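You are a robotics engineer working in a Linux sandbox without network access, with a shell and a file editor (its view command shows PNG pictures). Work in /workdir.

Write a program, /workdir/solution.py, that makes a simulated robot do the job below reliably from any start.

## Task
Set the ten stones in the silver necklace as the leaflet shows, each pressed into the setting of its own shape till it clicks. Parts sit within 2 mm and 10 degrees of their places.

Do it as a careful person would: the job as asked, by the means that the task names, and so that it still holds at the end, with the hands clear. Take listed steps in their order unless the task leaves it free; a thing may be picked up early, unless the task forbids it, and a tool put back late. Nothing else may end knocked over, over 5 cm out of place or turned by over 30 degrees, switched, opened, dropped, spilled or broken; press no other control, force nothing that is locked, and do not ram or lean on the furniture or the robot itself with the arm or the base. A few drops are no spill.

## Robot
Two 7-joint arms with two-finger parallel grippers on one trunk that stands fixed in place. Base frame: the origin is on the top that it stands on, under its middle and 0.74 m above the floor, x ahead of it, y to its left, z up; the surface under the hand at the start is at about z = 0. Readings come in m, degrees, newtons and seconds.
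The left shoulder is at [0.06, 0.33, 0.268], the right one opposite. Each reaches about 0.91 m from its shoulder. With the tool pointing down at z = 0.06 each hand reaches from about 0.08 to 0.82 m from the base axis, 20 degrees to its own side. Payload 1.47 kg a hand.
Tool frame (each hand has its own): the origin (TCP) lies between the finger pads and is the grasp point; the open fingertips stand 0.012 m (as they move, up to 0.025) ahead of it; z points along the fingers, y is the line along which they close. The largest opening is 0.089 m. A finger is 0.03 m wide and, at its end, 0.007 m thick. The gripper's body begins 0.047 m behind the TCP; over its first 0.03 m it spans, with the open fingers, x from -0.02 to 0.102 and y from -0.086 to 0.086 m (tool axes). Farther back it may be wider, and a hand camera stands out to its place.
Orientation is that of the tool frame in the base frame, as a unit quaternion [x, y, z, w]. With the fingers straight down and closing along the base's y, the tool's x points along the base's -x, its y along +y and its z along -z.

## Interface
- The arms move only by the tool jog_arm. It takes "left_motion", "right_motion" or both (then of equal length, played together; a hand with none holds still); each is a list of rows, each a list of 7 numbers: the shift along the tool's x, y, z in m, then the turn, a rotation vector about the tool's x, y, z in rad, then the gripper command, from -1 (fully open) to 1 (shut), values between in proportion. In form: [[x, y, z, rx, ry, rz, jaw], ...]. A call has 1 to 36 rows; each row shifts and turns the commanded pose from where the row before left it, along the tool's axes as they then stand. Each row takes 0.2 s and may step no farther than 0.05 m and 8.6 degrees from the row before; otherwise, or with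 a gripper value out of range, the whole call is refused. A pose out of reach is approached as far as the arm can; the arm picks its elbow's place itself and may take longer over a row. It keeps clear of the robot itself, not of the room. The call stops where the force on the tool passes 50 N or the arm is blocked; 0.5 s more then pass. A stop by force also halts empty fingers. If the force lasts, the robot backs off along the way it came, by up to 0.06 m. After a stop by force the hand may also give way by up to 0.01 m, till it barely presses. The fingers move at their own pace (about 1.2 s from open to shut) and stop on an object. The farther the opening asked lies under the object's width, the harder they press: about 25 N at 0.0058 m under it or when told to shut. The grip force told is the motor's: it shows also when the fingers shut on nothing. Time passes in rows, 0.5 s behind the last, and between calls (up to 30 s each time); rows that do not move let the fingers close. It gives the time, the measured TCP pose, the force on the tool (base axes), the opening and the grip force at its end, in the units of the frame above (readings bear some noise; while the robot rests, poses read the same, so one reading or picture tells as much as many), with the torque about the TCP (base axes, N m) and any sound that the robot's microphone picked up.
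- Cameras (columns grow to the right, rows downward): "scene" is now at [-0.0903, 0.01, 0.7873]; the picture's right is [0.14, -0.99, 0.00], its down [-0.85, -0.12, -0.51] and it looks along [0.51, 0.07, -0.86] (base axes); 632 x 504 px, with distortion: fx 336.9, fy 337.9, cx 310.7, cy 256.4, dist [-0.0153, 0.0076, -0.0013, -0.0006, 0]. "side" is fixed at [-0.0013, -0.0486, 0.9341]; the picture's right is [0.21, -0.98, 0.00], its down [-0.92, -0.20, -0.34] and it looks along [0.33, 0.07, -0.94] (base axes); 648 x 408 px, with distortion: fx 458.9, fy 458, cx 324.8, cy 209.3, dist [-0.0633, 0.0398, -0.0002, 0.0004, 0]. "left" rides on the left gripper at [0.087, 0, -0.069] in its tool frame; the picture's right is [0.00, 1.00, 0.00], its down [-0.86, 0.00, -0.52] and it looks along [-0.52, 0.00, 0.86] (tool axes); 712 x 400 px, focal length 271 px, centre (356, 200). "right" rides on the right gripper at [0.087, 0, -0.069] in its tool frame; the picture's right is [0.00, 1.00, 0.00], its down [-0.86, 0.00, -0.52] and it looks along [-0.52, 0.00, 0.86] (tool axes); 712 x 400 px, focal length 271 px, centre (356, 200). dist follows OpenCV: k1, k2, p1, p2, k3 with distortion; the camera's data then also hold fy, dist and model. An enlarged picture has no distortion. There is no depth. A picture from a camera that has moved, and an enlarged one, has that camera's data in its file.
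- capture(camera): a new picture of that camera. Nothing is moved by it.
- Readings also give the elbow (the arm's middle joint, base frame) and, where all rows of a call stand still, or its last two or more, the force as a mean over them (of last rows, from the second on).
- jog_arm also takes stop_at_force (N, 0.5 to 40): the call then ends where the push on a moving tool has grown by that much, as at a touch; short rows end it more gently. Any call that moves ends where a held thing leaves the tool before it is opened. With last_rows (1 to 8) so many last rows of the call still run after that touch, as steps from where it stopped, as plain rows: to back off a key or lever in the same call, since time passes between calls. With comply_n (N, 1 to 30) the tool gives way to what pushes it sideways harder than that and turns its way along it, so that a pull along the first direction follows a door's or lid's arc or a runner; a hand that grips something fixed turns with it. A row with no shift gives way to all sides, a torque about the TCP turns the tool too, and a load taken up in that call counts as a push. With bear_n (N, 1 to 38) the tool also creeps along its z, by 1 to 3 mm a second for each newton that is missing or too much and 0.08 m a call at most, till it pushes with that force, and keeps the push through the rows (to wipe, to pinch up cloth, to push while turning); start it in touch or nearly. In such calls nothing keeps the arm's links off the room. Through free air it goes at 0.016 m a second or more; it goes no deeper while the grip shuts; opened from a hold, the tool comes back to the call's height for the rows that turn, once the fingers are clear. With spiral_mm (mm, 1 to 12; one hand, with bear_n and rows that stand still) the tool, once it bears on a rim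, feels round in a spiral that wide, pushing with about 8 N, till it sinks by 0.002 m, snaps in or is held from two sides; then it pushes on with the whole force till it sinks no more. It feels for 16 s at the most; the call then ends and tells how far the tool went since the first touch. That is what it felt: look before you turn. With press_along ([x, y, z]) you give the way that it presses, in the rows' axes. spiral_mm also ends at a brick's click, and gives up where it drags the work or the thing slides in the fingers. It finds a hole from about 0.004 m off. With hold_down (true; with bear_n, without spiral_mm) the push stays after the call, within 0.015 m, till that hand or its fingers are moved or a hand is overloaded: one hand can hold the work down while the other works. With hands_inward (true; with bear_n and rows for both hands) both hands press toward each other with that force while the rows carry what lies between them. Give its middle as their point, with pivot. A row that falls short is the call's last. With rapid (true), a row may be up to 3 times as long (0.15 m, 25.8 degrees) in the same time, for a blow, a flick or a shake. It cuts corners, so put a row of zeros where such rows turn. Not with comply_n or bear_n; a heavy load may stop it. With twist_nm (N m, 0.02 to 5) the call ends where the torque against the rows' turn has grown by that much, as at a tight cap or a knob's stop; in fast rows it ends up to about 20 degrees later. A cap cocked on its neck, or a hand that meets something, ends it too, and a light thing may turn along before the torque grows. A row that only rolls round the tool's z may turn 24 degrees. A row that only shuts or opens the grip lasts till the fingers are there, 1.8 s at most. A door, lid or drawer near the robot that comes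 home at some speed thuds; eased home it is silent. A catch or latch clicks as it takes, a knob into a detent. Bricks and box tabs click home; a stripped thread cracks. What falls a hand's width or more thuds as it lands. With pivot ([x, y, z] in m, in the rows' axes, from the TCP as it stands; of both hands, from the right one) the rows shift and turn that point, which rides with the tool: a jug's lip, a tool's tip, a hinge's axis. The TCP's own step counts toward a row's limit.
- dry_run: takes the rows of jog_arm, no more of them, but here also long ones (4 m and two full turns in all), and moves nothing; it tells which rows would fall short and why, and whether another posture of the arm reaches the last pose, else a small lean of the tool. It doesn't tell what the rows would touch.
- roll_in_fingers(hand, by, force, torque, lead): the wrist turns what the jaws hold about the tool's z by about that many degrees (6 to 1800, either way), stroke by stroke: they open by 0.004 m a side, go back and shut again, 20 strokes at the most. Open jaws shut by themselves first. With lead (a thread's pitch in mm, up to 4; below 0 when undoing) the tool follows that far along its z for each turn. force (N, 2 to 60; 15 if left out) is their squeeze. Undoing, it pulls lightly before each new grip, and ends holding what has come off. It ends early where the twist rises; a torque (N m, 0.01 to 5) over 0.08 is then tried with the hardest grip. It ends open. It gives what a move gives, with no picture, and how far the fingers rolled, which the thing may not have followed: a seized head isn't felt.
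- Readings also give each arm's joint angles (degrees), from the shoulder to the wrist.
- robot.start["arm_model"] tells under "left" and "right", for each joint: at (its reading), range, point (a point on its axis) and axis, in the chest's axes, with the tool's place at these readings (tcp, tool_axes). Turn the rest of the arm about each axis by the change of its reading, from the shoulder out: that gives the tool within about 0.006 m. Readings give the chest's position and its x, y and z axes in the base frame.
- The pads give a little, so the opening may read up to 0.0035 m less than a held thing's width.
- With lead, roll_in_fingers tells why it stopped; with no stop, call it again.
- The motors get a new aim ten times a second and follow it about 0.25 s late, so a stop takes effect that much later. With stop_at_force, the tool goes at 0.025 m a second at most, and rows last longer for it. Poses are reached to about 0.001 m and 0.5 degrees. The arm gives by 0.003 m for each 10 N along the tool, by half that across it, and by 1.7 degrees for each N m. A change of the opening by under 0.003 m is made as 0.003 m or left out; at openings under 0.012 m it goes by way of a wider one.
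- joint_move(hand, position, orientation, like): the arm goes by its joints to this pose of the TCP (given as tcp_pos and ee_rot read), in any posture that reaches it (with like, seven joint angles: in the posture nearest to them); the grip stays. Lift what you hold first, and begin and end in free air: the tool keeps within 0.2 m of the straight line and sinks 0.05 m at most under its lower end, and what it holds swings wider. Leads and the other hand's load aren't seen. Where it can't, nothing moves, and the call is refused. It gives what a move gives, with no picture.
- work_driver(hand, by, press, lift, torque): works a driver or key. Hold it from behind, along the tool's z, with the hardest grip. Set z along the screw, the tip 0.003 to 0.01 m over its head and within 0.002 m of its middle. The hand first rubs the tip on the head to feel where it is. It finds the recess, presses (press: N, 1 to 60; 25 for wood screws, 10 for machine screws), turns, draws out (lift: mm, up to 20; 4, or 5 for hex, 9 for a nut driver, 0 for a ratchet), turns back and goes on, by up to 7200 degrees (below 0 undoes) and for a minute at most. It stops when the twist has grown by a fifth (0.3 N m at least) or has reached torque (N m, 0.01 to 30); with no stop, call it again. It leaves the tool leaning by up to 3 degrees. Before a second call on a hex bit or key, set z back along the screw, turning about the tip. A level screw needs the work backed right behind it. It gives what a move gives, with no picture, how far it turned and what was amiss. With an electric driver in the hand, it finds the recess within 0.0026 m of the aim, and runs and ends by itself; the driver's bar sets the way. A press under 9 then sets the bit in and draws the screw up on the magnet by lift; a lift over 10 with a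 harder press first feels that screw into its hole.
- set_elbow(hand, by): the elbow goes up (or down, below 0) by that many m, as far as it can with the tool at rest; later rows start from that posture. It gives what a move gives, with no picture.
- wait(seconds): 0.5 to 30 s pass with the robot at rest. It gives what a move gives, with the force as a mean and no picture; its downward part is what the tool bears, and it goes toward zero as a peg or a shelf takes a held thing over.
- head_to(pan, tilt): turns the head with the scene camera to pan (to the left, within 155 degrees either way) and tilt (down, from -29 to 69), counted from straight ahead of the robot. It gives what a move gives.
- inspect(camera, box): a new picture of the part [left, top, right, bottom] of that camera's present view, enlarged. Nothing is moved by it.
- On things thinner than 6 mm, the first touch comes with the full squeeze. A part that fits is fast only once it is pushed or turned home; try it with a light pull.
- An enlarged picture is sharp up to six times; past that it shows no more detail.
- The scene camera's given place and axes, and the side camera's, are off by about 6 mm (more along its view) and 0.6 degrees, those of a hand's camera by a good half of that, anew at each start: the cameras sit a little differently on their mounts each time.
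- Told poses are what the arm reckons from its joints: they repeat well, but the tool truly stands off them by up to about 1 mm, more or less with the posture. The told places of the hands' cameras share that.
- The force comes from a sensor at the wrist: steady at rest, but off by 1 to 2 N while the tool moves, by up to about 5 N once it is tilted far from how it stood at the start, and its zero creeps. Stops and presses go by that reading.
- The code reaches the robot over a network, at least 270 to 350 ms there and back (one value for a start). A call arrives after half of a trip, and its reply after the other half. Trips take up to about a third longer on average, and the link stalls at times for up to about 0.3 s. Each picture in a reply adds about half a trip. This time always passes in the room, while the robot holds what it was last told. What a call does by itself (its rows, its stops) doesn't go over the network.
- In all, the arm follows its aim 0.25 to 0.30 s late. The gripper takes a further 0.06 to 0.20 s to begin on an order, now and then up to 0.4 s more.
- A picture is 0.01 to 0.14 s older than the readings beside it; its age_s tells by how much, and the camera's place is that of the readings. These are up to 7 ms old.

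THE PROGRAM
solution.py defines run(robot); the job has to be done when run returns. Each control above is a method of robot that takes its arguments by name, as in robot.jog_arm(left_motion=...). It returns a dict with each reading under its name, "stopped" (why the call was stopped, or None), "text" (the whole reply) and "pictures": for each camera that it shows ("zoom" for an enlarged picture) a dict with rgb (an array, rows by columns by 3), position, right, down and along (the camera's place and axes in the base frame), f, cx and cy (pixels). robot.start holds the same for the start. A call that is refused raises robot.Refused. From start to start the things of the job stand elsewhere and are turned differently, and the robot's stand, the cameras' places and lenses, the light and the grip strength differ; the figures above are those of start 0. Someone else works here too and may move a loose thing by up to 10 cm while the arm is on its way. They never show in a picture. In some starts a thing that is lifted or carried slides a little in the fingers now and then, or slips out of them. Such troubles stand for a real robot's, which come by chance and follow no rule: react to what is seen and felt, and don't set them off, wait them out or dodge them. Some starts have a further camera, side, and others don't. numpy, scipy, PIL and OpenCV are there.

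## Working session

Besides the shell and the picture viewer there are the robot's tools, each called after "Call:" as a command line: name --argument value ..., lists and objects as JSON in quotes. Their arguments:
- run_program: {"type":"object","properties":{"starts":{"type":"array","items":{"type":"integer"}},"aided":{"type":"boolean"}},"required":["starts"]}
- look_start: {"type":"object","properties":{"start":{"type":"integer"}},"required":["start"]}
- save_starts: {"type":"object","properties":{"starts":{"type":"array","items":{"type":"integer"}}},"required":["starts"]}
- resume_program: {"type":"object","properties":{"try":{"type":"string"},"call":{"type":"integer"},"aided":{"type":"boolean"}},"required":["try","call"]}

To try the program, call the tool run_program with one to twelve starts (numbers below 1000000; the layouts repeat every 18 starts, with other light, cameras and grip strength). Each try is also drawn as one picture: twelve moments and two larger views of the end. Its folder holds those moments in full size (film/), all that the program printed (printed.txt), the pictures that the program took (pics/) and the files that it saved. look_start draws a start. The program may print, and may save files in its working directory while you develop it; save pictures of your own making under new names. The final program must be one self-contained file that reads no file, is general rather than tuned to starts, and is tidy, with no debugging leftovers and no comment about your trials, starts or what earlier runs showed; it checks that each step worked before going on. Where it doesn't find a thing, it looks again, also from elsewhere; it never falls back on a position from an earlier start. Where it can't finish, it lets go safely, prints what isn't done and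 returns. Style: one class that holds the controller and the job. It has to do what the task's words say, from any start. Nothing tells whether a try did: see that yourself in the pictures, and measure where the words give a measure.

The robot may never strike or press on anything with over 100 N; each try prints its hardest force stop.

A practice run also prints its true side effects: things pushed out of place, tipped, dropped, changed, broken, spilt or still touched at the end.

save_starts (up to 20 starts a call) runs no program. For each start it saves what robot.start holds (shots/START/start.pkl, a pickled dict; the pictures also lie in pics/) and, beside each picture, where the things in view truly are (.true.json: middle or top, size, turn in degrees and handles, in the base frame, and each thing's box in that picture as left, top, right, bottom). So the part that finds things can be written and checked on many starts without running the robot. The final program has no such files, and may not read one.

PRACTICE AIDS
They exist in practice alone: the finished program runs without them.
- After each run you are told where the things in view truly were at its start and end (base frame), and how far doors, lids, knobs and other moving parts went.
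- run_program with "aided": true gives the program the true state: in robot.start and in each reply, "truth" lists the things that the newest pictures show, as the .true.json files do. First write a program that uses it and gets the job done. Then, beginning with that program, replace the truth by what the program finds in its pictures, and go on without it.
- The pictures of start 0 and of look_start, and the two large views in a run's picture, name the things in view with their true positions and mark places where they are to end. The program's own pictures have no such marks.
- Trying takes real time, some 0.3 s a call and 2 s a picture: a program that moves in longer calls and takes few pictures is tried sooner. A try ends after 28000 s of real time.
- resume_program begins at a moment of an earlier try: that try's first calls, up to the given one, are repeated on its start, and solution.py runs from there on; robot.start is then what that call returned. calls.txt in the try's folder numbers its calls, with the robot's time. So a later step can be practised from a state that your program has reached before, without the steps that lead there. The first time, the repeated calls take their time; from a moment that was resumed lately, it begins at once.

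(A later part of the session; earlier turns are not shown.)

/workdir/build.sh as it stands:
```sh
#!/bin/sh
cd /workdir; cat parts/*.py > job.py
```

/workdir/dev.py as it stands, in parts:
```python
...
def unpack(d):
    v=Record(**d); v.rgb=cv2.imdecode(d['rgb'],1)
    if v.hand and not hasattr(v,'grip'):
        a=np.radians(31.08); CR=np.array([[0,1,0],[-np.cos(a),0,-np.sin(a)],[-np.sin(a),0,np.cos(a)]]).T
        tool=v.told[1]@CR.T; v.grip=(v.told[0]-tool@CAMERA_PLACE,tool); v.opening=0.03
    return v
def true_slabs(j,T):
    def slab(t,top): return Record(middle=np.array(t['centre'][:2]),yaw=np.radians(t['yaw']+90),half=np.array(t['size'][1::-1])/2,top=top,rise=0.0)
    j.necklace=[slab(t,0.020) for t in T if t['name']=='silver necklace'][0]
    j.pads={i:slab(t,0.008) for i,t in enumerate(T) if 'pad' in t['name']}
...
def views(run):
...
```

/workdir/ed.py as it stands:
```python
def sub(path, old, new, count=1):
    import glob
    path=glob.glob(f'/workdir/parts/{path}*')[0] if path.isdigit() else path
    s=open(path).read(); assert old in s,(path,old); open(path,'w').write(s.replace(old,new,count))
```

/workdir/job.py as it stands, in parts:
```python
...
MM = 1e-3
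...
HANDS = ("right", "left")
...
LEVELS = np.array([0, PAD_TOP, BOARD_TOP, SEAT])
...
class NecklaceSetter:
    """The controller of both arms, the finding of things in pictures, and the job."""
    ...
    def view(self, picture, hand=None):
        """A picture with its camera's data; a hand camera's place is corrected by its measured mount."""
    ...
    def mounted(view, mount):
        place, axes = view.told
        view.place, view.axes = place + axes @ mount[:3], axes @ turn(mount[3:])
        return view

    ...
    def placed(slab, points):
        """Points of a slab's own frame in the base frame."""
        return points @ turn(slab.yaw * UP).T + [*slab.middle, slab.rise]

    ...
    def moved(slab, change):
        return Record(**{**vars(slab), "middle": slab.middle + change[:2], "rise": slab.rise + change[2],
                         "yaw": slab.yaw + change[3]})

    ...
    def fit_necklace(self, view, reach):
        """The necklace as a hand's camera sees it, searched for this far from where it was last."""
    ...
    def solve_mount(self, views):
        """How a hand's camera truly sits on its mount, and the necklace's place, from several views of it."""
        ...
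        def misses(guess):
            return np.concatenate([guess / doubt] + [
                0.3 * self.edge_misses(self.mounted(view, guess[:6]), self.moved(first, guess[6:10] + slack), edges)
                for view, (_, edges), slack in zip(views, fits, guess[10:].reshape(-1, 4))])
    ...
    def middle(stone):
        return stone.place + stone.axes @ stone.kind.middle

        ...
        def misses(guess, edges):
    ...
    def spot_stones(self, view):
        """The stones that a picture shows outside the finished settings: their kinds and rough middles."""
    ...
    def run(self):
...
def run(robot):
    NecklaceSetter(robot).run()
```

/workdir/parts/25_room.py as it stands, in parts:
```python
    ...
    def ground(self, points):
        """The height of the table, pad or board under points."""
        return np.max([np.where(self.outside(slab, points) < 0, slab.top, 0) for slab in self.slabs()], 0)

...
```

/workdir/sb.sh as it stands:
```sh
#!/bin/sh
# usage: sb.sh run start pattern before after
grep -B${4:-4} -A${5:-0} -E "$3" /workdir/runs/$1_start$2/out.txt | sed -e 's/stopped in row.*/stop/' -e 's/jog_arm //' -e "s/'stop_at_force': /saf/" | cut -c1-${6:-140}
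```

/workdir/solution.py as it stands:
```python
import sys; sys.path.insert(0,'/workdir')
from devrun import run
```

```bash
cd /workdir; cat parts/20_camera.py; cat dev.py; sed -n 1,58p parts/30_necklace.py; cat t_cal2.py
```

```text
    # --------------------------------------------------------------------- cameras

    def view(self, picture, hand=None):
        """A picture with its camera's data; a hand camera's place is corrected by its measured mount."""
        axes = Rotation.from_matrix(np.array([picture["right"], picture["down"], picture["along"]]).T).as_matrix()
        place = picture["position"] - self.height_error.get(hand, 0) * UP
        view = Record(rgb=np.asarray(picture["rgb"]), told=(place, axes), hand=hand,
                      focal=np.array([picture["f"], picture.get("fy", picture["f"])]),
                      centre=np.array([picture["cx"], picture["cy"]]), dist=picture.get("dist"))
        if hand:
            view.grip, view.opening = self.pose(hand), self.state[hand + "_width"]
        return self.mounted(view, self.mount.get(hand, np.zeros(6)))

    @staticmethod
    def mounted(view, mount):
        place, axes = view.told
        view.place, view.axes = place + axes @ mount[:3], axes @ turn(mount[3:])
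        return view

    @staticmethod
    def project(view, points):
        """Pixel columns and rows of points; the middle of the first pixel is (0, 0)."""
        local = (points - view.place) @ view.axes
        flat = local[..., :2] / np.maximum(local[..., 2:], 1e-3)
        if view.dist is not None:
            k1, k2, p1, p2, k3 = view.dist
            x, y = np.moveaxis(flat, -1, 0)
            r = np.minimum(x * x + y * y, 2.5)
            flat = flat * (1 + k1 * r + k2 * r ** 2 + k3 * r ** 3)[..., None] + np.stack(
                [2 * p1 * x * y + p2 * (r + 2 * x * x), p1 * (r + 2 * y * y) + 2 * p2 * x * y], -1)
        return view.centre + view.focal * flat - 0.5

    @staticmethod
    def rays(view, pixels):
        flat = (np.asarray(pixels) + 0.5 - view.centre) / view.focal
        return unit(np.concatenate([flat, np.ones_like(flat[..., :1])], -1) @ view.axes.T)

    def look(self, camera, middle, size):
        """An enlarged picture that shows a box of this size around a point."""
        hand = camera if camera in HANDS else None
        whole = self.view(self.robot.start["pictures"][camera], hand)
        if hand:
            place, tool = self.pose(hand)
            start_tool = Rotation.from_quat(self.robot.start[hand + "_ee_rot"]).as_matrix()
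            whole.told = place + tool @ CAMERA_PLACE, tool @ start_tool.T @ whole.told[1]
            self.mounted(whole, self.mount.get(hand, np.zeros(6)))
        corners = self.project(whole, middle + np.array(size) * (np.indices((2, 2, 2)).reshape(3, -1).T - 0.5))
        frame = np.array(whole.rgb.shape[1::-1])
        half = frame / 2 * np.clip((np.ptp(corners, axis=0) / frame).max(), 1 / 6, 1)
        centre = np.clip((corners.min(0) + corners.max(0)) / 2, half, frame - half)
        box = np.round([*(centre - half), *(centre + half)]).astype(int).tolist()
        return self.view(self.robot.inspect(camera=camera, box=box)["pictures"]["zoom"], hand)

import pickle,json,time,numpy as np
from job import *
np.set_printoptions(precision=4,suppress=True,linewidth=170)
def truth_room(T):
    N=[t for t in T if t['name']=='silver necklace'][0]; L=[t for t in T if 'leaflet' in t['name']][0]
    a=np.radians(L['yaw']+90); n=np.array([np.cos(a),np.sin(a)])
    return Record(wall=N['centre'][1]+0.61,leaflet_normal=n,leaflet_foot=n@L['centre'][:2]-L['size'][1]/2),N
def extra(st): return [l for l in st['text'].split('\n') if not l.startswith(('left','right','chest','head','time'))]
def pack(v):
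    d=dict(vars(v)); d['rgb']=cv2.imencode('.png',v.rgb)[1]; return d
def unpack(d):
    v=Record(**d); v.rgb=cv2.imdecode(d['rgb'],1)
    if v.hand and not hasattr(v,'grip'):
        a=np.radians(31.08); CR=np.array([[0,1,0],[-np.cos(a),0,-np.sin(a)],[-np.sin(a),0,np.cos(a)]]).T
        tool=v.told[1]@CR.T; v.grip=(v.told[0]-tool@CAMERA_PLACE,tool); v.opening=0.03
    return v
def true_slabs(j,T):
    def slab(t,top): return Record(middle=np.array(t['centre'][:2]),yaw=np.radians(t['yaw']+90),half=np.array(t['size'][1::-1])/2,top=top,rise=0.0)
    j.necklace=[slab(t,0.020) for t in T if t['name']=='silver necklace'][0]
    j.pads={i:slab(t,0.008) for i,t in enumerate(T) if 'pad' in t['name']}
def stones(T): return [t for t in T if not any(k in t['name'] for k in ('necklace','pad'))]

import glob
class Dummy:
    start=pickle.load(open('/workdir/shots/0/start.pkl','rb'))
def datasets():
    for f in sorted(glob.glob('/workdir/runs/01[23]_*/data.pkl')):
        yield int(f.split('start')[1].split('/')[0]),pickle.load(open(f,'rb'))

def views(run):
    with open(glob.glob(f'/workdir/runs/{run}*/views.pkl')[0],'rb') as f:
        while True:
            try: d=pickle.load(f)
            except EOFError: return
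            d=Record(**d)
            if d.held: d.held=Record(**{**d.held,'kind':[k for k in KINDS if k.name==d.held['kind']][0]})
            yield d
    # ---------------------------------------------------------------- the necklace

    def from_above(self, view, image, middle, reach, cell, height, fill=0):
        """An image redrawn on a level plane; rows run along x and columns along y. Also gives the cells' places."""
        steps = np.arange(-round(reach / cell), round(reach / cell) + 1) * cell
        grid = np.stack(np.meshgrid(middle[0] + steps, middle[1] + steps, [height], indexing="ij"), -1)[:, :, 0]
        pixels = self.project(view, grid).astype(np.float32)
        return cv2.remap(image.astype(np.float32), pixels, None, cv2.INTER_LINEAR, borderValue=(fill,) * 3), grid

    @staticmethod
    def best_match(image, grid, pattern, yaws, allowed=True):
        """Where and how turned the image is highest on a pattern's +1 parts and lowest on its -1 parts."""
        cell = grid[1, 0, 0] - grid[0, 0, 0]
        steps = np.arange(-round(0.13 / cell), round(0.13 / cell) + 1) * cell
        points = np.stack(np.meshgrid(steps, steps, indexing="ij"), -1)
        found = []
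        for yaw in yaws:
            signs = pattern(points @ turn(yaw * UP)[:2, :2])
            weights = (signs > 0) / np.sum(signs > 0) - (signs < 0) / np.sum(signs < 0)
            score = np.where(allowed, cv2.filter2D(image, -1, weights, borderType=cv2.BORDER_CONSTANT), -np.inf)
            at = np.unravel_index(score.argmax(), score.shape)
            found.append((score[at], grid[at][:2], yaw))
        return max(found, key=lambda match: match[0])

    @staticmethod
    def collar_pattern(points):
        """+1 on the silver of the collar and -1 on the board beside it."""
        inner, outer = (np.linalg.norm((points - middle) / half, axis=-1) for middle, half in COLLAR_EDGES)
        collar = (inner > 1) & (outer < 1) & (points[..., 0] < 0.04)
        for kind in KINDS:
            for place in kind.places:
                collar &= np.linalg.norm((points - place[:2]) / np.abs(kind.outline).max(0), axis=-1) > 1.1
        board = ((inner < 1) | (outer > 1)) & (inner > 0.7) & (outer < 1.2) & (points[..., 0] < 0.04)
        return 1 * collar - 1 * board

    def match_necklace(self, view, middle, reach, cell, yaws):
        """The necklace as a bright collar on a dark board, to within about one cell."""
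        grey, grid = self.from_above(view, view.rgb.mean(2), middle, reach + 0.13, cell, COLLAR_TOP, np.nan)
        level = np.nan_to_num(np.clip(np.log((grey + 5) / np.nanmean(grey + 5)), -0.6, 0.4))
        allowed = np.abs(grid[..., :2] - middle[:2]).max(-1) <= reach
        score, middle, yaw = self.best_match(level, grid, self.collar_pattern, yaws, allowed)
        return Record(middle=middle, yaw=yaw, half=BOARD_HALF, top=BOARD_TOP, rise=0.0, score=score)

    @staticmethod
    def placed(slab, points):
        """Points of a slab's own frame in the base frame."""
        return points @ turn(slab.yaw * UP).T + [*slab.middle, slab.rise]

    @staticmethod
    def moved(slab, change):
        return Record(**{**vars(slab), "middle": slab.middle + change[:2], "rise": slab.rise + change[2],
                         "yaw": slab.yaw + change[3]})

    def behind_gripper(self, view, points):
        """Which points the fingers, or what they hold, hide from a hand's camera."""
        if view.hand is None:
            return np.zeros(len(points), bool)
        place, tool = view.grip
from dev import *
from mont import *
M=pickle.load(open('mounts.pkl','rb')); ims=[]
for n,D in datasets():
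    if n not in (20,28,32): continue
    j=NecklaceSetter(Dummy); N=[t for t in D['truth'] if t['name']=='silver necklace'][0]; true_slabs(j,D['truth'])
    h='right'
    for v in D['calib'][h][:3]:
        v=j.mounted(unpack(v),M[n,h]); k,e=j.fit_necklace(v,0.01); r=j.edge_misses(v,k,e)
        print(n,v.focal,v.dist,((k.middle-N['centre'][:2])/MM).round(2),round(k.rise/MM,2),'mean %.2f sd %.2f'%(r.mean(),r.std()),len(r))
        im=gam(v.rgb).copy()
        for p,nn,x in zip(e[1],e[2],r):
            cv2.line(im,tuple((p*16).astype(int).tolist()),tuple(((p+nn*x*15)*16).astype(int).tolist()),(255,0,0),1,cv2.LINE_AA,4)
        ims.append(im)
montage(ims[:6],3,'v/a.png',size=(620,350))
```

```bash
cd /workdir; cat > t_cal3.py <<'EOF'
from dev import *
import multiprocessing as mp
def one(run):
    V=list(views(run)); out=[]
    T=[d.truth for d in V if d.truth and any(t['name']=='silver necklace' for t in d.truth)][0]
    for h in HANDS:
        C=[d for d in V if d.view['hand']==h and 'calibrate' in d.tag][-4:]
        I=[d for d in V if d.view['hand']==h and d.tag.split('/')[0]=='insert']
        j=NecklaceSetter(Dummy); j.necklace=C[0].necklace; cv=[j.mounted(unpack(d.view),np.zeros(6)) for d in C]
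        line=f'{run[4:]} {h[0]}'; res=[]
        for p in range(3):
            j.held=None
            for s in j.settings: s.done=False
            mount,neck=j.solve_mount(cv); cv=[j.mounted(v,mount) for v in cv]; E=[]
            for d in I:
                true_slabs(j,T); true=j.necklace; j.held=d.held
                for s,f in zip(j.settings,d.filled): s.done=f
                try: n,e=j.fit_necklace(j.mounted(unpack(d.view),mount),0.012)
                except Setback: continue
                s=min(j.settings,key=lambda s:np.linalg.norm(j.placed(true,s.place)[:2]-d.middle[:2]))
                E.append((j.placed(n,s.place)-j.placed(true,s.place))/MM)
            E=np.array(E).reshape(-1,3); j.necklace=neck; res.append(E)
            line+=' | '+str(np.r_[mount[:3]/MM].round(1))+(' xy %.1f z %.1f'%(np.linalg.norm(E[:,:2],axis=1).max(),np.abs(E[:,2]).max()) if len(E) else '')
        out.append((line,res))
    return out
if __name__=='__main__':
    runs=sorted(os.path.basename(r) for r in glob.glob('runs/034_*')+glob.glob('runs/043_*')) if (os:=__import__('os')) else 0
    A=[[],[],[]]
    for o in mp.Pool(2).imap(one,runs):
        for line,res in o:
            if max(np.abs(E).max(initial=0) for E in res)>1.7: print(line,flush=True)
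            for a,E in zip(A,res): a.append(E)
    for a in A:
        E=np.vstack(a); print(len(E),np.sqrt((E**2).mean(0)).round(2),np.abs(E).max(0).round(1))
EOF
export OMP_NUM_THREADS=1 OPENBLAS_NUM_THREADS=1; timeout 570 python t_cal3.py
```

```text
start2014 l | [3. 2. 3.] xy 2.3 z 1.2 | [3. 2. 3.] xy 2.3 z 1.2 | [3. 2. 3.] xy 2.3 z 1.3
start2015 r | [1.  2.4 1.6] xy 2.0 z 0.3 | [0.9 2.4 1.6] xy 2.0 z 0.3 | [1.  2.4 1.6] xy 2.0 z 0.3
start2016 r | [ 0.1  1.1 -0.4] xy 2.1 z 0.5 | [ 0.2  1.1 -0.4] xy 2.1 z 0.5 | [ 0.2  1.1 -0.4] xy 2.1 z 0.5
start2066 l | [-4.8 -2.1 11.8] xy 2.4 z 4.3 | [-3.4 -1.9 12.7] xy 1.6 z 1.2 | [-3.3 -1.9 12.7] xy 1.6 z 1.1
255 [0.71 0.66 0.71] [2.1 2.1 4.3]
255 [0.7  0.67 0.41] [2.1 2.1 1.7]
255 [0.7  0.67 0.4 ] [2.1 2.1 1.7]
```

```bash
cd /workdir; cat > e_cal.py <<'EOF'
from ed import sub
sub('30','''        fits = [self.fit_necklace(view, 0.03) for view in views]
        first = self.moved(fits[0][0], [0, 0, -fits[0][0].rise, 0])
        doubt''','''        doubt''')
sub('30','''        def misses(guess):
            return np.concatenate([guess / doubt] + [''','''        def misses(guess, first, fits):
            return np.concatenate([guess / doubt] + [''')
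sub('30','''        solved = least_squares(misses, np.zeros(len(doubt)), x_scale=doubt, max_nfev=20)
''','''        for _ in range(3):
            fits = [self.fit_necklace(view, 0.03) for view in views]
            first = self.moved(fits[0][0], [0, 0, -fits[0][0].rise, 0])
            solved = least_squares(misses, np.zeros(len(doubt)), args=(first, fits), x_scale=doubt, max_nfev=20)
            views = [self.mounted(view, solved.x[:6]) for view in views]
''')
sub('30','''and the necklace's place, from several views of it."""''','''and the necklace's place, from several views of it.

        Each round finds the edges anew, with the mount as the round before gave it."""''')
EOF
python e_cal.py; ./build.sh; cat > t_cal4.py <<'EOF'
from dev import *
import multiprocessing as mp, os
def one(run):
    V=[]
    for d in views(run):
        if 'calibrate' in d.tag: V.append(d)
        if len(V)==8: break
    out=[]
    for h in HANDS:
        C=[d for d in V if d.view['hand']==h][-4:]
        def solve(off):
            j=NecklaceSetter(Dummy); j.necklace=C[0].necklace; cv=[unpack(d.view) for d in C]
            for v in cv: v.told=(v.told[0]-v.told[1]@off,v.told[1]); j.mounted(v,np.zeros(6))
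            try: return j.solve_mount(cv)[0][:3]-off
            except Setback as e: return str(e)[-12:]
        t=time.time(); m=solve(np.zeros(3)); line=f'{run[9:]} {h[0]} {time.time()-t:.0f}s {(m/MM).round(1)}'
        for want in ([5,-5,17],[-5,5,-17],[-9,9,0]):
            r=solve(np.array(want)*MM-m); line+=' | '+(r if isinstance(r,str) else '%.1f'%(np.linalg.norm(r-m)/MM))
        out.append(line)
    return out
if __name__=='__main__':
    runs=sorted(os.path.basename(r) for r in glob.glob('runs/043_*'))
    for o in mp.Pool(2).imap(one,runs): print('   '.join(o),flush=True)
EOF
export OMP_NUM_THREADS=1 OPENBLAS_NUM_THREADS=1; timeout 570 python t_cal4.py
```

```text
2052 r 5s [-2.2  2.3  6.6] | 0.3 | 0.2 | 0.2   2052 l 5s [0.3 0.3 5.8] | 0.2 | 0.3 | 0.3
2053 r 6s [-0.1  2.4 -6. ] | 0.3 | 0.2 | 0.3   2053 l 5s [0.5 2.4 0.1] | 0.3 | 0.2 | 0.3
2054 r 5s [-0.7  3.5 -7.1] | 0.4 | 0.2 | 0.3   2054 l 5s [-0.   2.1  2.2] | 0.3 | 0.3 | 0.3
2057 r 5s [-3.3 -1.2 -4.1] | 0.3 | 0.2 | 0.3   2057 l 5s [ 0.  -0.7 -4.1] | 0.3 | 0.2 | 0.4
2058 r 5s [-0.3  0.3  1.1] | 0.2 | 0.2 | 0.3   2058 l 5s [1.  1.1 3.7] | 0.2 | 0.3 | 0.3
2060 r 6s [-1.8  0.3 -0.7] | 0.4 | 0.1 | 0.3   2060 l 5s [-2.9 -0.6  1.4] | 0.3 | 0.2 | 0.3
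2064 r 5s [ 0.1  1.6 -3.7] | 0.3 | 0.2 | 0.5   2064 l 5s [-1.4 -2.7  0.3] | 0.4 | 0.2 | 0.3
2065 r 5s [-4.6  0.7  2.5] | 0.3 | 0.2 | 0.2   2065 l 5s [ 1.5  5.6 -3.6] | 0.4 | 0.3 | 0.3
2066 r 5s [-0.2  4.4 -2.8] | 0.3 | 0.2 | 0.3   2066 l 5s [-3.3 -1.9 12.7] | 0.3 | 2.3 | 0.3
2067 r 5s [ 0.8 -2.3  1.8] | 0.2 | 0.6 | 0.4   2067 l 5s [-0.5 -1.5 -0.6] | 0.3 | 0.3 | 0.3
2068 r 5s [ 4.2 -2.  -5.3] | 0.2 | 0.3 | 0.4   2068 l 5s [ 1.9 -1.9  0.6] | 0.2 | 0.4 | 0.5
2069 r 5s [-0.2  0.4 -0.8] | 0.2 | 0.2 | 0.4   2069 l 5s [-3.3  1.9  2.3] | 0.3 | 0.2 | 0.3
```

```bash
cd /workdir; ./sb.sh 043 2068 'SETBACK' 3 0 150 | head -40; ./sb.sh 043 2057 'SETBACK' 4 0 150; ./sb.sh 043 2069 'SETBACK' 4 0 150
```

```text
82 142s     {saf3} z 60.9 [-0.3, -0.2, 1.1] stop
83 143s     {'bear_n': 27} z 59.7 [-3.6, -6.6, 26.8] heard: snap
84 147s == work amber [-100.5    0.     0. ]
93 159s SETBACK the amber is not where it was work_on/examine/close_up
--
180 312s pick right cost 9.6 pitch 0 w 19.9 play 2.3 x 8.0 depth 8.8 RELEASE -20
182 320s REFUSED joint_move [0.122 0.176 0.081] it found no way there; nothing moved
182 320s   missed by [  49.  -122.    54.8] aim [  48.7 -121.8   54.4] at [122.2 175.7  26.6] heading 17 [ 60.   1.  14. 142.  -1.  36.  74.] room [54
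182 320s SETBACK the right arm finds no free way work_on/pick/pick/travel
--
190 332s pick right cost 10.4 pitch -30 w 20.4 play 2.3 x 0.6 depth 3.0 RELEASE 10
194 343s REFUSED joint_move [0.119 0.178 0.085] it found no way there; nothing moved
194 343s   missed by [113.9 -20.6  90.6] aim [114.  -21.   90.7] at [119.  178.1  29.7] heading 181 [ 52.  19.  30. 117. -46.  55. -44.] room [23.1]
194 343s SETBACK the right arm finds no free way work_on/pick/pick/travel
--
203 354s pick right cost 10.9 pitch 0 w 19.9 play 2.3 x -10.0 depth 8.8 RELEASE 20
205 362s REFUSED joint_move [0.12  0.175 0.081] it found no way there; nothing moved
205 362s   missed by [  50.4 -120.8   54.2] aim [  50.4 -121.4   54.4] at [120.4 175.2  26.6] heading 197 [ 51.   2.  23. 143.  -1.  36.  74.] room [5
205 362s SETBACK the right arm finds no free way work_on/pick/pick/travel
--
298 511s     {saf3} z 59.5 [0.1, 0.0, 0.3] stop
299 513s     {'bear_n': 27} z 57.9 [-3.0, 5.0, 26.5] heard: snap
300 516s == work jade [-23.1  64.8   0. ]
311 531s SETBACK the jade is not where it was work_on/examine/close_up
59 109s pose right turquoise [286.7 215.2   8. ] tilt 1 yaw 0 sup 0.86 patch 3.0 lead 14.5 TRUE d[-1. -0. -0.] tilt 0 yaw 0.0
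59 109s pick right cost 2.4 pitch 0 w 23.0 play -0.0 x 0.0 depth 3.8 
63 115s   refit [-0.4 -0.3 -0. ] spin 0.4 sup 0.90 patch 1.5 TRUE d[-0. -0. -0.] tilt 0 yaw 0.0
67 124s   missed by [-0.6 -0.1  0.3] aim [-0.6 -0.1  0. ] at [286.7 215.2  36.6] heading 0 [ 48.  39.  23.  98. -20.  47.  80.] room [81.1]
67 124s SETBACK the fingers did not close on the turquoise work_on/pick/pick
67 124s == work turquoise [-54.   0.   0.]
71 128s SETBACK the turquoise is not where it was work_on/examine/close_up
--
139 240s   refit [-0.  -0.2 -0. ] spin 0.2 sup 0.93 patch 3.7 TRUE d[ 0. -1. -1.] tilt 0 yaw 0.0
142 244s     {saf3} z 58.6 [0.2, -0.4, 1.1] stop
143 245s     {'bear_n': 27} z 57.4 [-2.0, 5.5, 27.7] heard: snap
144 249s == work amethyst [-43.2  38.2   0. ]
153 263s SETBACK the amethyst is not where it was work_on/examine/close_up
276 452s   refit [ 0.4  0.7 -0. ] spin 0.1 sup 0.87 patch 14.1 TRUE d[ 0. -0.  1.] tilt 0 yaw 270.0
279 455s     {saf3} z 59.4 [-0.5, -0.3, 1.4] stop
280 457s     {'bear_n': 27} z 57.8 [-4.2, 3.5, 27.0] heard: snap
281 460s == work lapis [ 4.2 81.4  0. ]
285 466s SETBACK the lapis is not where it was work_on/examine/close_up
--
323 525s pick left cost 13.4 pitch 30 w 18.0 play 1.2 x -3.5 depth 2.0 RELEASE -30
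329 541s   refit [0.  0.5 0. ] spin -0.3 sup 0.90 patch 7.2 TRUE d[ 1. -0.  0.] tilt 90 yaw -88.0
331 544s     {saf3} z 29.8 [-0.2, 0.4, 0.8] stop
334 551s   missed by [-0.4  1.7  7.9] aim [-0.8  0.7  0.3] at [214.4 -23.   29.7] heading 273 [ 29.  12.  18. 164. -42. -24.   2.] room [52.5]
334 551s SETBACK the fingers did not close on the lapis work_on/pick/pick
```

```bash
cd /workdir; cat > t_gone.py <<'EOF'
from dev import *
import re,os
for r in sorted(glob.glob('runs/%s_*'%sys.argv[1])) if (sys:=__import__('sys')) else []:
    L=[(int(l.split()[0]),l.split()[4]) for l in open(r+'/out.txt') if 'not where it was' in l]
    if not L: continue
    V=list(views(os.path.basename(r))); first={}
    T0=max((d.truth for d in V[:12]),key=len)
    for n,name in L:
        d=[d for d in V if d.n==n][0]; W=[x for x in V if x.n<=n][-2:]
        def where(T): return [np.round(np.array(t['centre'])/MM).astype(int).tolist() for t in T if name in t['name']]
        later=[where(x.truth) for x in V if x.n>n and 'scan' in x.tag][:1]
        print(r[-4:],n,name,'looked',(d.middle/MM).round().astype(int).tolist(),'start',where(T0),'now',where(W[0].truth),where(d.truth),'scan',later)
EOF
python t_gone.py 043
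```

```text
2052 225 jade looked [327, 136, 27] start [[321, 169, 6], [386, -235, 14]] now [[321, 169, 6], [386, -235, 14]] [[321, 169, 6], [386, -235, 14]] scan []
2052 395 carnelian looked [418, -104, 27] start [[428, 266, 6], [431, -164, 7]] now [[395, 107, 28], [431, -164, 7]] [[395, 107, 28], [431, -164, 7]] scan []
2053 359 lapis looked [272, -147, 27] start [[281, -180, 6], [197, 150, 14]] now [[281, -180, 6], [314, 51, 28]] [[281, -180, 6], [314, 51, 28]] scan []
2053 401 carnelian looked [357, 91, 27] start [[357, 104, 6], [336, -225, 14]] now [[357, 104, 6], [336, -225, 14]] [[357, 104, 6], [336, -225, 14]] scan []
2057 71 turquoise looked [287, 215, 15] start [[286, 215, 15]] now [[276, 284, 15]] [[276, 284, 15]] scan []
2057 153 amethyst looked [140, 128, 27] start [[204, -141, 14], [131, 171, 6]] now [[204, -141, 14], [131, 171, 6]] [[204, -141, 14], [131, 171, 6]] scan []
2058 438 carnelian looked [206, -145, 27] start [[185, 260, 6], [208, -182, 6]] now [[185, 260, 6], [208, -182, 6]] [[185, 260, 6], [208, -182, 6]] scan []
2060 388 lapis looked [272, -203, 27] start [[269, -216, 6], [308, 217, 6]] now [[269, -216, 6], [308, 217, 6]] [[269, -216, 6], [308, 217, 6]] scan []
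2064 425 carnelian looked [145, 82, 27] start [[130, 133, 6], [216, -330, 6]] now [[130, 133, 6], [216, -330, 6]] [[130, 133, 6], [216, -330, 6]] scan []
2067 99 amber looked [277, -250, 14] start [[278, -250, 14]] now [[278, -250, 14]] [[235, -272, 14]] scan [[[235, -272, 14]]]
2068 93 amber looked [260, -104, 27] start [[253, -131, 9]] now [[253, -131, 9]] [[253, -131, 9]] scan []
2068 311 jade looked [271, 242, 15] start [[272, 246, 14], [286, -235, 14]] now [[218, 252, 14], [286, -235, 14]] [[218, 252, 14], [286, -235, 14]] scan []
2069 285 lapis looked [378, 229, 27] start [[215, -32, 8], [382, 270, 6]] now [[215, -32, 8], [382, 270, 6]] [[215, -32, 8], [382, 270, 6]] scan []
```

```bash
cd /workdir; cat parts/45_survey.py; diff <(sed -n '/def spot_stones/,/def merged/p' job_v3.py) <(sed -n '/def spot_stones/,/def merged/p' job.py)
```

```text
    # ------------------------------------------------------------------- the table

    def warmth(self, view, blur=0.8):
        """High on the wood; low on the felt, the board, the leaflet and the walls."""
        chroma = self.chroma(view, blur)
        return np.clip(chroma[..., 0] - chroma[..., 1], -0.1, 0.9)

    def measure_room(self, view):
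        """The wall along the table's left edge and the foot of the leaflet, from the head's whole view."""
        middle = self.necklace.middle if self.necklace else WORK_MIDDLE
        warmth, grid = self.from_above(view, self.warmth(view), middle, 0.8, 4 * MM, 0)
        grey, _ = self.from_above(view, view.rgb.mean(2), middle, 0.8, 4 * MM, 0)
        round_board = np.abs(np.abs(grid[..., :2] - middle).max(-1) - 0.22) < 0.08
        wood = warmth > 0.55 * np.percentile(warmth[round_board], 70)
        _, labels = cv2.connectedComponents(cv2.morphologyEx(wood.astype(np.uint8), cv2.MORPH_OPEN, np.ones((3, 3))))
        table = (labels > 0) & (np.bincount(labels.ravel())[labels] > 500)
        ends = np.where(table, grid[..., 1], -np.inf).max(1)
        wall = np.percentile(ends[table.sum(1) > 40], 75)
        paper = ~wood & (grey > 0.6 * np.median(grey[table])) & (grid[..., 0] > middle[0] + 0.11)
        paper = cv2.morphologyEx(paper.astype(np.uint8), cv2.MORPH_OPEN, np.ones((3, 5))) > 0
        columns = np.flatnonzero(paper.any(0) & (np.abs(grid[0, :, 1] - middle[1]) < 0.4))
        feet = grid[paper.argmax(0)[columns], columns, :2]
        lines = []
        for normal in (np.array([np.cos(angle), np.sin(angle)]) for angle in np.arange(-15, 16) * DEG):
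            ahead = feet @ normal
            near = (np.abs(ahead - ahead[:, None]) < 5 * MM) & (ahead < np.percentile(ahead, 20) + 0.06)
            lines.append((near.sum(1).max(), normal, ahead[near[near.sum(1).argmax()]].mean()))
        _, normal, foot = max(lines, key=lambda line: line[0])
        self.room = Record(wall=wall, leaflet_normal=normal, leaflet_foot=foot - 3 * MM)

    def on_table(self, points):
        x, y = points[..., 0], points[..., 1]
        return ((points[..., :2] @ self.room.leaflet_normal < self.room.leaflet_foot)
                & (np.abs(y - self.necklace.middle[1]) < self.room.wall - self.necklace.middle[1] - 0.01)
                & (x > self.necklace.middle[0] - 0.38))

    @staticmethod
    def pad_pattern(points):
        """+1 on the wood round a pad and -1 on the pad."""
        beyond = (np.abs(points) - PAD_HALF).max(-1)
        return 1 * ((beyond > 0) & (beyond < 0.012)) - 1 * ((beyond < -0.003) & (beyond > -0.03))

    def pad_edges(self, view, pad, reach):
        """The felt's edges: model points, pixels and normals."""
        felt = (PAD_HALF - 2 * MM) * SQUARE
        edge, normals = spread(felt, 160)
        points, outward = np.c_[edge, np.full(160, PAD_TOP)], np.c_[normals, np.zeros(160)] @ turn(pad.yaw * UP).T
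        found, pixels, normals = self.find_edges(
            view, self.warmth(view), self.placed(pad, points), outward, reach, 0.025)
        return points[found], pixels, normals

    def match_pad(self, view, middle):
        """The pad near a place: of the few patches most like one, that whose outline shows best."""
        warmth, grid = self.from_above(view, self.warmth(view), middle, 0.3, 3 * MM, PAD_TOP, np.nan)
        level = np.nan_to_num(warmth - 0.6 * np.nanpercentile(warmth, 80))
        allowed = self.on_table(grid + [0.06, 0, 0]) & (self.outside(self.necklace, grid) > 0.05)
        for arm in self.arms.values():
            allowed &= np.linalg.norm((grid - arm.points[0])[..., :2], axis=-1) > 0.11
        fits = []
        for _ in range(3):
            _, middle, yaw = self.best_match(level, grid, self.pad_pattern, np.arange(-90, 90, 3) * DEG, allowed)
            allowed &= np.linalg.norm(grid[..., :2] - middle, axis=-1) > 0.06
            fits.append(self.fit_slab(view, Record(middle=middle, yaw=yaw, half=PAD_HALF, top=PAD_TOP, rise=0.0),
                                      self.pad_edges, np.array([6, 3, 1.5]) * MM,
                                      np.array([4 * MM, 4 * MM, 0.01 * MM, 2 * DEG])))
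        pad, edges = max(fits, key=lambda fit: len(fit[1][0]))
        if len(edges[0]) < 85:
            raise Setback("a stone pad is not in view")
        return pad

    def spot_stones(self, view):
        """The stones that a picture shows outside the finished settings: their kinds and rough middles."""
        chroma, spots = self.chroma(view, 1.0), []
        for kind in KINDS:
            share = self.share(chroma, kind)
            count, labels, sizes, centres = cv2.connectedComponentsWithStats((share > 0.3).astype(np.uint8))
            strong = np.bincount(labels[share > 0.45], minlength=count)
            for label in np.flatnonzero(strong[1:] >= 8) + 1:
                ray = self.rays(view, centres[label])
                hits = view.place + np.outer(LEVELS + 0.007 - view.place[2], ray / min(ray[2], -0.05))
                at = hits[self.ground(hits) >= LEVELS][-1]
                cell = ((at - view.place) @ view.axes[:, 2] / view.focal[0]) ** 2 * (ray @ view.axes[:, 2])
                area = sizes[label, cv2.CC_STAT_AREA] * cell / kind.radius ** 2
                is_set = any(np.linalg.norm(np.cross(self.mouth(setting) + 0.005 * UP - view.place, ray)) < 0.015
                             for setting in self.settings if setting.done and setting.kind is kind)
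                if 0.4 < area < 9 and self.on_table(at) and not is_set:
                    spots.append(Record(kind=kind, at=at, area=area))
        return self.merged(sorted(spots, key=lambda spot: -spot.area))

    @staticmethod
    def merged(spots):
        """The spots without those that repeat an earlier one."""
        kept = []
        for spot in spots:
            if not any(other.kind is spot.kind and np.linalg.norm(other.at - spot.at) < 0.015 for other in kept):
                kept.append(spot)
        return kept

    def mouth(self, setting):
        """The middle of a setting's rim."""
        return self.placed(self.necklace, setting.place + RIM_TOP * UP)

10,11c10,11
<                 at = view.place + ray * (0.012 - view.place[2]) / min(ray[2], -0.05)
<                 at = view.place + ray * (self.ground(at) + 0.007 - view.place[2]) / min(ray[2], -0.05)
---
>                 hits = view.place + np.outer(LEVELS + 0.007 - view.place[2], ray / min(ray[2], -0.05))
>                 at = hits[self.ground(hits) >= LEVELS][-1]
14,16c14,16
<                 if 0.4 < area < 9 and self.on_table(at) and not any(
<                         setting.done and setting.kind is kind and np.linalg.norm((self.mouth(setting) - at)[:2]) < 0.02
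<                         for setting in self.settings):
---
>                 is_set = any(np.linalg.norm(np.cross(self.mouth(setting) + 0.005 * UP - view.place, ray)) < 0.015
>                              for setting in self.settings if setting.done and setting.kind is kind)
>                 if 0.4 < area < 9 and self.on_table(at) and not is_set:
```

```bash
cd /workdir; cat parts/25_room.py | sed -n 1,51p; python - <<'EOF'
from ed import sub
sub('45','at = hits[self.ground(hits) >= LEVELS][-1]','at = hits[np.abs(self.ground(hits) - LEVELS).argmin()]')
EOF
./build.sh; cat > t_spots.py <<'EOF'
from dev import *
import multiprocessing as mp, os, job_v4, job
def one(run):
    R={}
    for d in views(run):
        f=d.tag.split('/')[0]
        if not(f=='scan' or f=='examine') or not d.truth or len(d.pads)<2: continue
        for name,mod in (('old',job_v4),('new',job)):
            j=mod.NecklaceSetter(Dummy); j.necklace,j.pads,j.white=d.necklace,d.pads,d.white
            j.room=Record(wall=d.necklace.middle[1]+0.61,leaflet_normal=np.array([1.,0]),leaflet_foot=d.necklace.middle[0]+0.16)
            for s,x in zip(j.settings,d.filled): s.done=x
            for p in j.spot_stones(unpack(d.view)):
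                e=min([np.linalg.norm((t['centre']-p.at)[:2]) for t in d.truth if p.kind.name in t['name']],default=1)
                R.setdefault(name,[]).append(e/MM)
                if name=='new' and e>0.015: print(run[9:],d.n,f,p.kind.name,(p.at/MM).round(),'area %.1f err %.0f'%(p.area,e/MM),flush=True)
    return R
if __name__=='__main__':
    runs=sorted(os.path.basename(r) for r in glob.glob('runs/043_*')+glob.glob('runs/034_*')); A={}
    for R in mp.Pool(2).imap(one,runs):
        for k,v in R.items(): A.setdefault(k,[]).extend(v)
    for k,v in A.items(): v=np.array(v); print(k,len(v),np.median(v).round(1),[(v>x).sum() for x in (6,10,15,25)])
EOF
export OMP_NUM_THREADS=1 OPENBLAS_NUM_THREADS=1; timeout 570 python t_spots.py | tail -40
```

```text
    # -------------------------------------------------------------- what is around

    @staticmethod
    def outside(slab, points):
        """How far points lie outside a slab, seen from above; below zero inside it."""
        beyond = np.abs((points[..., :2] - slab.middle) @ turn(slab.yaw * UP)[:2, :2]) - slab.half
        return np.linalg.norm(np.maximum(beyond, 0), axis=-1) + np.minimum(beyond.max(-1), 0)

    def slabs(self):
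        return [self.necklace, *self.pads.values()]

    def ground(self, points):
        """The height of the table, pad or board under points."""
        return np.max([np.where(self.outside(slab, points) < 0, slab.top, 0) for slab in self.slabs()], 0)

    def relief(self, middle, margin, spots):
        """A function that tells how high the things within a margin of points stand, these loose stones too."""
        def outline(slab, corners):
            return slab.middle + corners @ turn(slab.yaw * UP)[:2, :2].T
        shapes = [(slab.top, outline(slab, slab.half * SQUARE)) for slab in self.slabs()]
        shapes += [(spot.at[2] + 9 * MM, spot.at[:2] + oval(1, 1) * (spot.kind.radius + 2 * MM)) for spot in spots]
        for setting in self.settings:
            edge = setting.kind.outline
            shapes.append((RIM_TOP, outline(self.necklace, setting.place[:2] + edge + 2 * MM * unit(edge))))
            if setting.done:
                shapes.append((SEAT + setting.kind.height, outline(self.necklace, setting.place[:2] + edge)))
        cell = max(0.5 * MM, margin / 8)
        half = round(0.2 / cell)
        heights = np.zeros((2 * half + 1,) * 2, np.float32)
        for top, corners in sorted(shapes, key=lambda shape: shape[0]):
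            cv2.fillConvexPoly(heights, np.round((corners - middle[:2]) / cell + half).astype(np.int32), float(top))
        heights = cv2.dilate(heights, cv2.getStructuringElement(cv2.MORPH_ELLIPSE, (2 * round(margin / cell) + 1,) * 2))

        def height(points):
            cells = np.clip(((points[..., :2] - middle[:2]) / cell + half + 0.5).astype(int), 0, 2 * half)
            return heights[cells[..., 1], cells[..., 0]]
        return height

    def stand_by(self, hand, poses, penalty):
        """Goes to one of the poses, minding a penalty on where the hand's camera then is."""
        self.travel(hand, poses, np.array([penalty(place + tool @ CAMERA_PLACE) for place, tool in poses]))

    def side_view(self, hand, target, earlier):
        """Goes to see a stone from the side: past the board and pads, and across the earlier side views."""
        def penalty(camera):
            line = target + np.linspace(0.008, 0.04, 17)[:, None] * unit(camera - target) - 0.006 * UP
            hidden = np.maximum(self.ground(line) - line[:, 2], 0).max()
            bearing = unit((camera - target)[:2])
            return 250 * hidden + sum(4 * (bearing @ unit((view.place - target)[:2])) ** 2 for view in earlier)
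        self.stand_by(hand, stands(target, *SIDE_VIEW), penalty)

2012 125 examine lapis [375. 241.   7.] area 1.9 err 21
2015 356 examine carnelian [367. 454.   7.] area 2.3 err 17
2017 279 examine carnelian [354. 122.   7.] area 0.8 err 18
2014 635 scan amethyst [120. 227.   7.] area 0.6 err 194
2021 53 examine amethyst [ 211. -104.   27.] area 1.1 err 38
2021 132 examine jade [ 285. -225.   15.] area 0.8 err 19
2024 697 examine amber [ 184. -253.    7.] area 0.5 err 174
2032 523 scan lapis [114. 244.   7.] area 1.7 err 24
2032 567 scan lapis [114. 245.   7.] area 1.5 err 24
2032 569 scan lapis [114. 245.   7.] area 1.6 err 24
2032 637 scan lapis [114. 235.   7.] area 1.1 err 16
2032 640 scan lapis [114. 245.   7.] area 1.5 err 24
2032 694 scan lapis [114. 244.   7.] area 1.5 err 23
2032 770 scan lapis [114. 246.   7.] area 1.6 err 25
2032 819 scan lapis [115. 246.   7.] area 1.5 err 25
2032 874 scan lapis [114. 237.   7.] area 1.1 err 17
2032 924 scan lapis [114. 242.   7.] area 1.3 err 21
2042 53 examine amethyst [306. 218.   7.] area 0.4 err 193
2032 974 scan lapis [115. 246.   7.] area 1.5 err 25
2032 1037 scan lapis [115. 247.   7.] area 1.5 err 26
2032 1101 scan lapis [114. 245.   7.] area 1.6 err 24
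2053 185 examine carnelian [361. 119.   7.] area 0.8 err 16
2065 79 examine amethyst [295. 321.   7.] area 1.8 err 16
2068 197 examine amethyst [ 234. -270.    7.] area 1.9 err 18
2069 116 examine amethyst [247. 424.   7.] area 1.8 err 17
old 2004 2.2 [np.int64(294), np.int64(169), np.int64(103), np.int64(43)]
new 2006 2.1 [np.int64(230), np.int64(82), np.int64(25), np.int64(6)]
```

```bash
cd /workdir; ./sb.sh 043 2060 'SETBACK' 7 2 150 | head -50; ./sb.sh 043 2058 'turned in' 6 8 150
```

```text
279 467s == work jade [-23.1 -64.8   0. ]
292 489s pose left jade [ 296.4 -329.1    8. ] tilt 1 yaw 10 sup 0.92 patch 1.0 lead 11.4 TRUE d[-0.  0.  0.] tilt 0 yaw 11.0
292 489s pick left cost 2.8 pitch 0 w 16.0 play 0.0 x 0.0 depth 2.3 
296 496s   refit [-0.2  0.5 -0. ] spin 0.6 sup 0.91 patch 1.1 TRUE d[-0.  1.  0.] tilt 0 yaw 11.0
299 502s   width 16.0 held [-0.3 -0.  28.8]
305 511s   necklace [260.6 -80.1] rise 0.1 yaw -0.00 80
306 511s   slide [ 1.3 -0.   0. ]
309 516s SETBACK the jade does not enter its setting work_on/insert
309 516s == work jade [-23.1 -64.8   0. ]
311 518s     joint_move {} z 81.0 [-0.2, 0.3, 0.1] stopped (left hand): the held thing left the tool; the commanded pose is now the measured one
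311 520s SETBACK the left arm was stopped: stopped (left hand): the held thing left the work_on/recover/put_down/travel/follow
311 520s == work jade [-23.1 -64.8   0. ]
318 531s scan right [240.6 -80.1   0. ] 8
331 553s pose left jade [291.7 -78.8  20.2] tilt 1 yaw 15 sup 0.91 patch 2.7 lead 9.3 TRUE d[-1. -0.  0.] tilt 0 yaw -75.0
331 553s pick left cost 2.7 pitch 0 w 16.0 play 0.0 x 0.0 depth 2.3 
335 560s   refit [-0. -0. -0.] spin 0.4 sup 0.92 patch 2.3 TRUE d[-1. -0.  0.] tilt 0 yaw -75.0
338 565s   width 16.0 held [ 0.1  0.  28.6]
342 571s   necklace [260.6 -80.1] rise -0.1 yaw 0.03 79
343 571s   slide [ 1.8  0.  -0. ]
346 576s     {saf11} z 54.1 [-0.2, -3.4, 0.5] stop
346 578s SETBACK the jade does not enter its setting work_on/insert
346 578s == work jade [-23.1 -64.8   0. ]
349 580s     {saf3} z 51.1 [0.1, -0.1, 1.0] stop
--
371 615s   necklace [260.5 -80. ] rise 0.2 yaw 0.02 77
372 615s   slide [-1.2  0.  -0. ]
376 622s   let go [ 237.2 -144.6   23.1] tilt 0 yaw -90.0 off [-0.2  0.2 -1.9] w 16.0
379 625s   refit [ 0.7  0.  -0. ] spin -0.3 sup 0.87 patch 11.1 TRUE d[-0.  0.  0.] tilt 0 yaw 89.0
382 628s     {saf3} z 58.8 [-0.4, 0.0, 2.0] stop
383 630s     {'bear_n': 27} z 57.4 [-2.6, 7.4, 27.2] heard: snap
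384 634s == work lapis [ 4.2 81.4  0. ]
388 637s SETBACK the lapis is not where it was work_on/examine/close_up
388 637s == work lapis [ 4.2 81.4  0. ]
400 658s pose right lapis [309.3 217.6  -0.1] tilt 0 yaw 112 sup 0.89 patch 3.7 lead 9.5 TRUE d[-1. -1.  0.] tilt 0 yaw -8.0
375 641s == work lapis [  4.2 -81.4   0. ]
384 653s pose left lapis [340.4 -29.6  20.1] tilt 0 yaw -160 sup 0.86 patch 1.1 lead 9.8 TRUE d[-0. -0. -0.] tilt 0 yaw 140.0
384 653s pick left cost 3.0 pitch 0 w 15.6 play 0.0 x 0.0 depth 2.8 
388 660s   refit [ 0.2 -0.2 -0. ] spin -0.0 sup 0.87 patch 0.7 TRUE d[-1. -0. -0.] tilt 0 yaw 140.0
391 666s   width 15.6 held [-0.2  0.  28.7]
395 670s   necklace [310.2 -29. ] rise 0.2 yaw 0.04 93
396 670s SETBACK the lapis has turned in the fingers work_on/insert/measure_slide/measure_slide
396 670s == work lapis [  4.2 -81.4   0. ]
399 674s     {saf3} z 49.2 [0.1, 0.3, 1.1] stop
400 678s   let go [340.2 -29.2  21.1] tilt 0 yaw -165.1 off [73.2 38.  -3.9] w 15.6
410 692s pose left lapis [340.1 -28.8  20. ] tilt 0 yaw 75 sup 0.87 patch 1.2 lead 10.8 TRUE d[-0. -0. -0.] tilt 0 yaw 135.0
410 692s pick left cost 3.1 pitch 0 w 15.6 play 0.0 x -0.0 depth 2.8 
414 699s   refit [-0.1  0.1 -0. ] spin 0.2 sup 0.86 patch 0.8 TRUE d[ 0. -0. -0.] tilt 0 yaw 135.0
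417 704s   width 15.6 held [-0.1 -0.  28.3]
421 709s   necklace [310.2 -29.3] rise 0.2 yaw -0.01 94
```

```bash
cd /workdir; ./build.sh; cp job.py solution.py; cp job.py job_v5.py; awk 'length>120' solution.py | wc -l; wc -l solution.py; python -m pyflakes solution.py 2>&1 | head; grep -nE "open\(|pickle|truth|\.save|imwrite|print\(|^import|^from|^class " solution.py; grep -nE "^\s*#|  # " solution.py | grep -v -- '-----'; python - <<'EOF'
import ast,re
s=open('/workdir/solution.py').read(); t=ast.parse(s)
names=[n.name for n in ast.walk(t) if isinstance(n,ast.FunctionDef)]+[x.id for n in t.body if isinstance(n,ast.Assign) for x in n.targets if isinstance(x,ast.Name)]
print('unused:',[n for n in names if len(re.findall(r'\b'+n+r'\b',s))<2])
EOF
sed -n '/    def shove(self/,/def measure_slide/p' solution.py
```

```text
0
1628 solution.py
python3.13: No module named pyflakes
6:import heapq
7:from itertools import product
8:from types import SimpleNamespace as Record
10:import cv2
11:import numpy as np
12:from scipy.ndimage import gaussian_filter1d, map_coordinates
13:from scipy.optimize import least_squares
14:from scipy.spatial import ConvexHull
15:from scipy.spatial.transform import Rotation
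160:class Setback(Exception):
164:class NecklaceSetter:
1582:            print("Setback:", setback)
1584:            print("Setback: a picture could not be made out:", failed_fit)
1624:        print("Not set: " + ", ".join(undone) if undone else "All ten stones are set.")
22:# The gripper, in the tool frame.
38:# Where a thing lies along the tool's x and y, and how high the tool stands, for each kind of view.
48:# Each press, in newtons, and how far the tool is eased toward its shoulder, as the arm gives outward under load.
133:# The stones in the leaflet's order, with the places of their settings on the necklace's board.
146:# The necklace on its board: the collar lies between two ellipses, given by their middles and half axes.
unused: ['__init__']
    def shove(self, stone):
        """Pushes a stone that no grip can help, so that it comes to lie otherwise."""
        shoves = self.shoves(stone)
        if not shoves:
            raise Setback(f"the {stone.kind.name} can be neither gripped nor pushed")
        poses, costs = [shove.pose for shove in shoves], np.array([shove.cost for shove in shoves])
        hand = min(HANDS, key=lambda hand: (self.postures_for(hand, poses)[1] + costs).min())
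        self.use(hand)
        self.set_opening(hand, 0)
        shove = shoves[self.travel(hand, poses, costs)]
        if self.steer(hand, shove.pose[0]):
            if self.pose(hand)[0][2] > shove.pose[0][2] + 5 * MM:
                raise Setback(f"the fingers do not get down to the {stone.kind.name}")
            self.glide(hand, self.pose(hand)[0] - MM * UP)
        self.glide(hand, self.aim[hand][0] + SHOVE * shove.way, step=4 * MM, stop_at_force=12)
        pushed = 0.6 * (self.pose(hand)[0] - shove.pose[0]) @ shove.way
        self.rise(hand)
        self.forget(stone.kind, self.middle(stone))
        self.spots.append(Record(kind=stone.kind, at=self.middle(stone) + pushed * shove.way))

    def measure_slide(self, hand):
```

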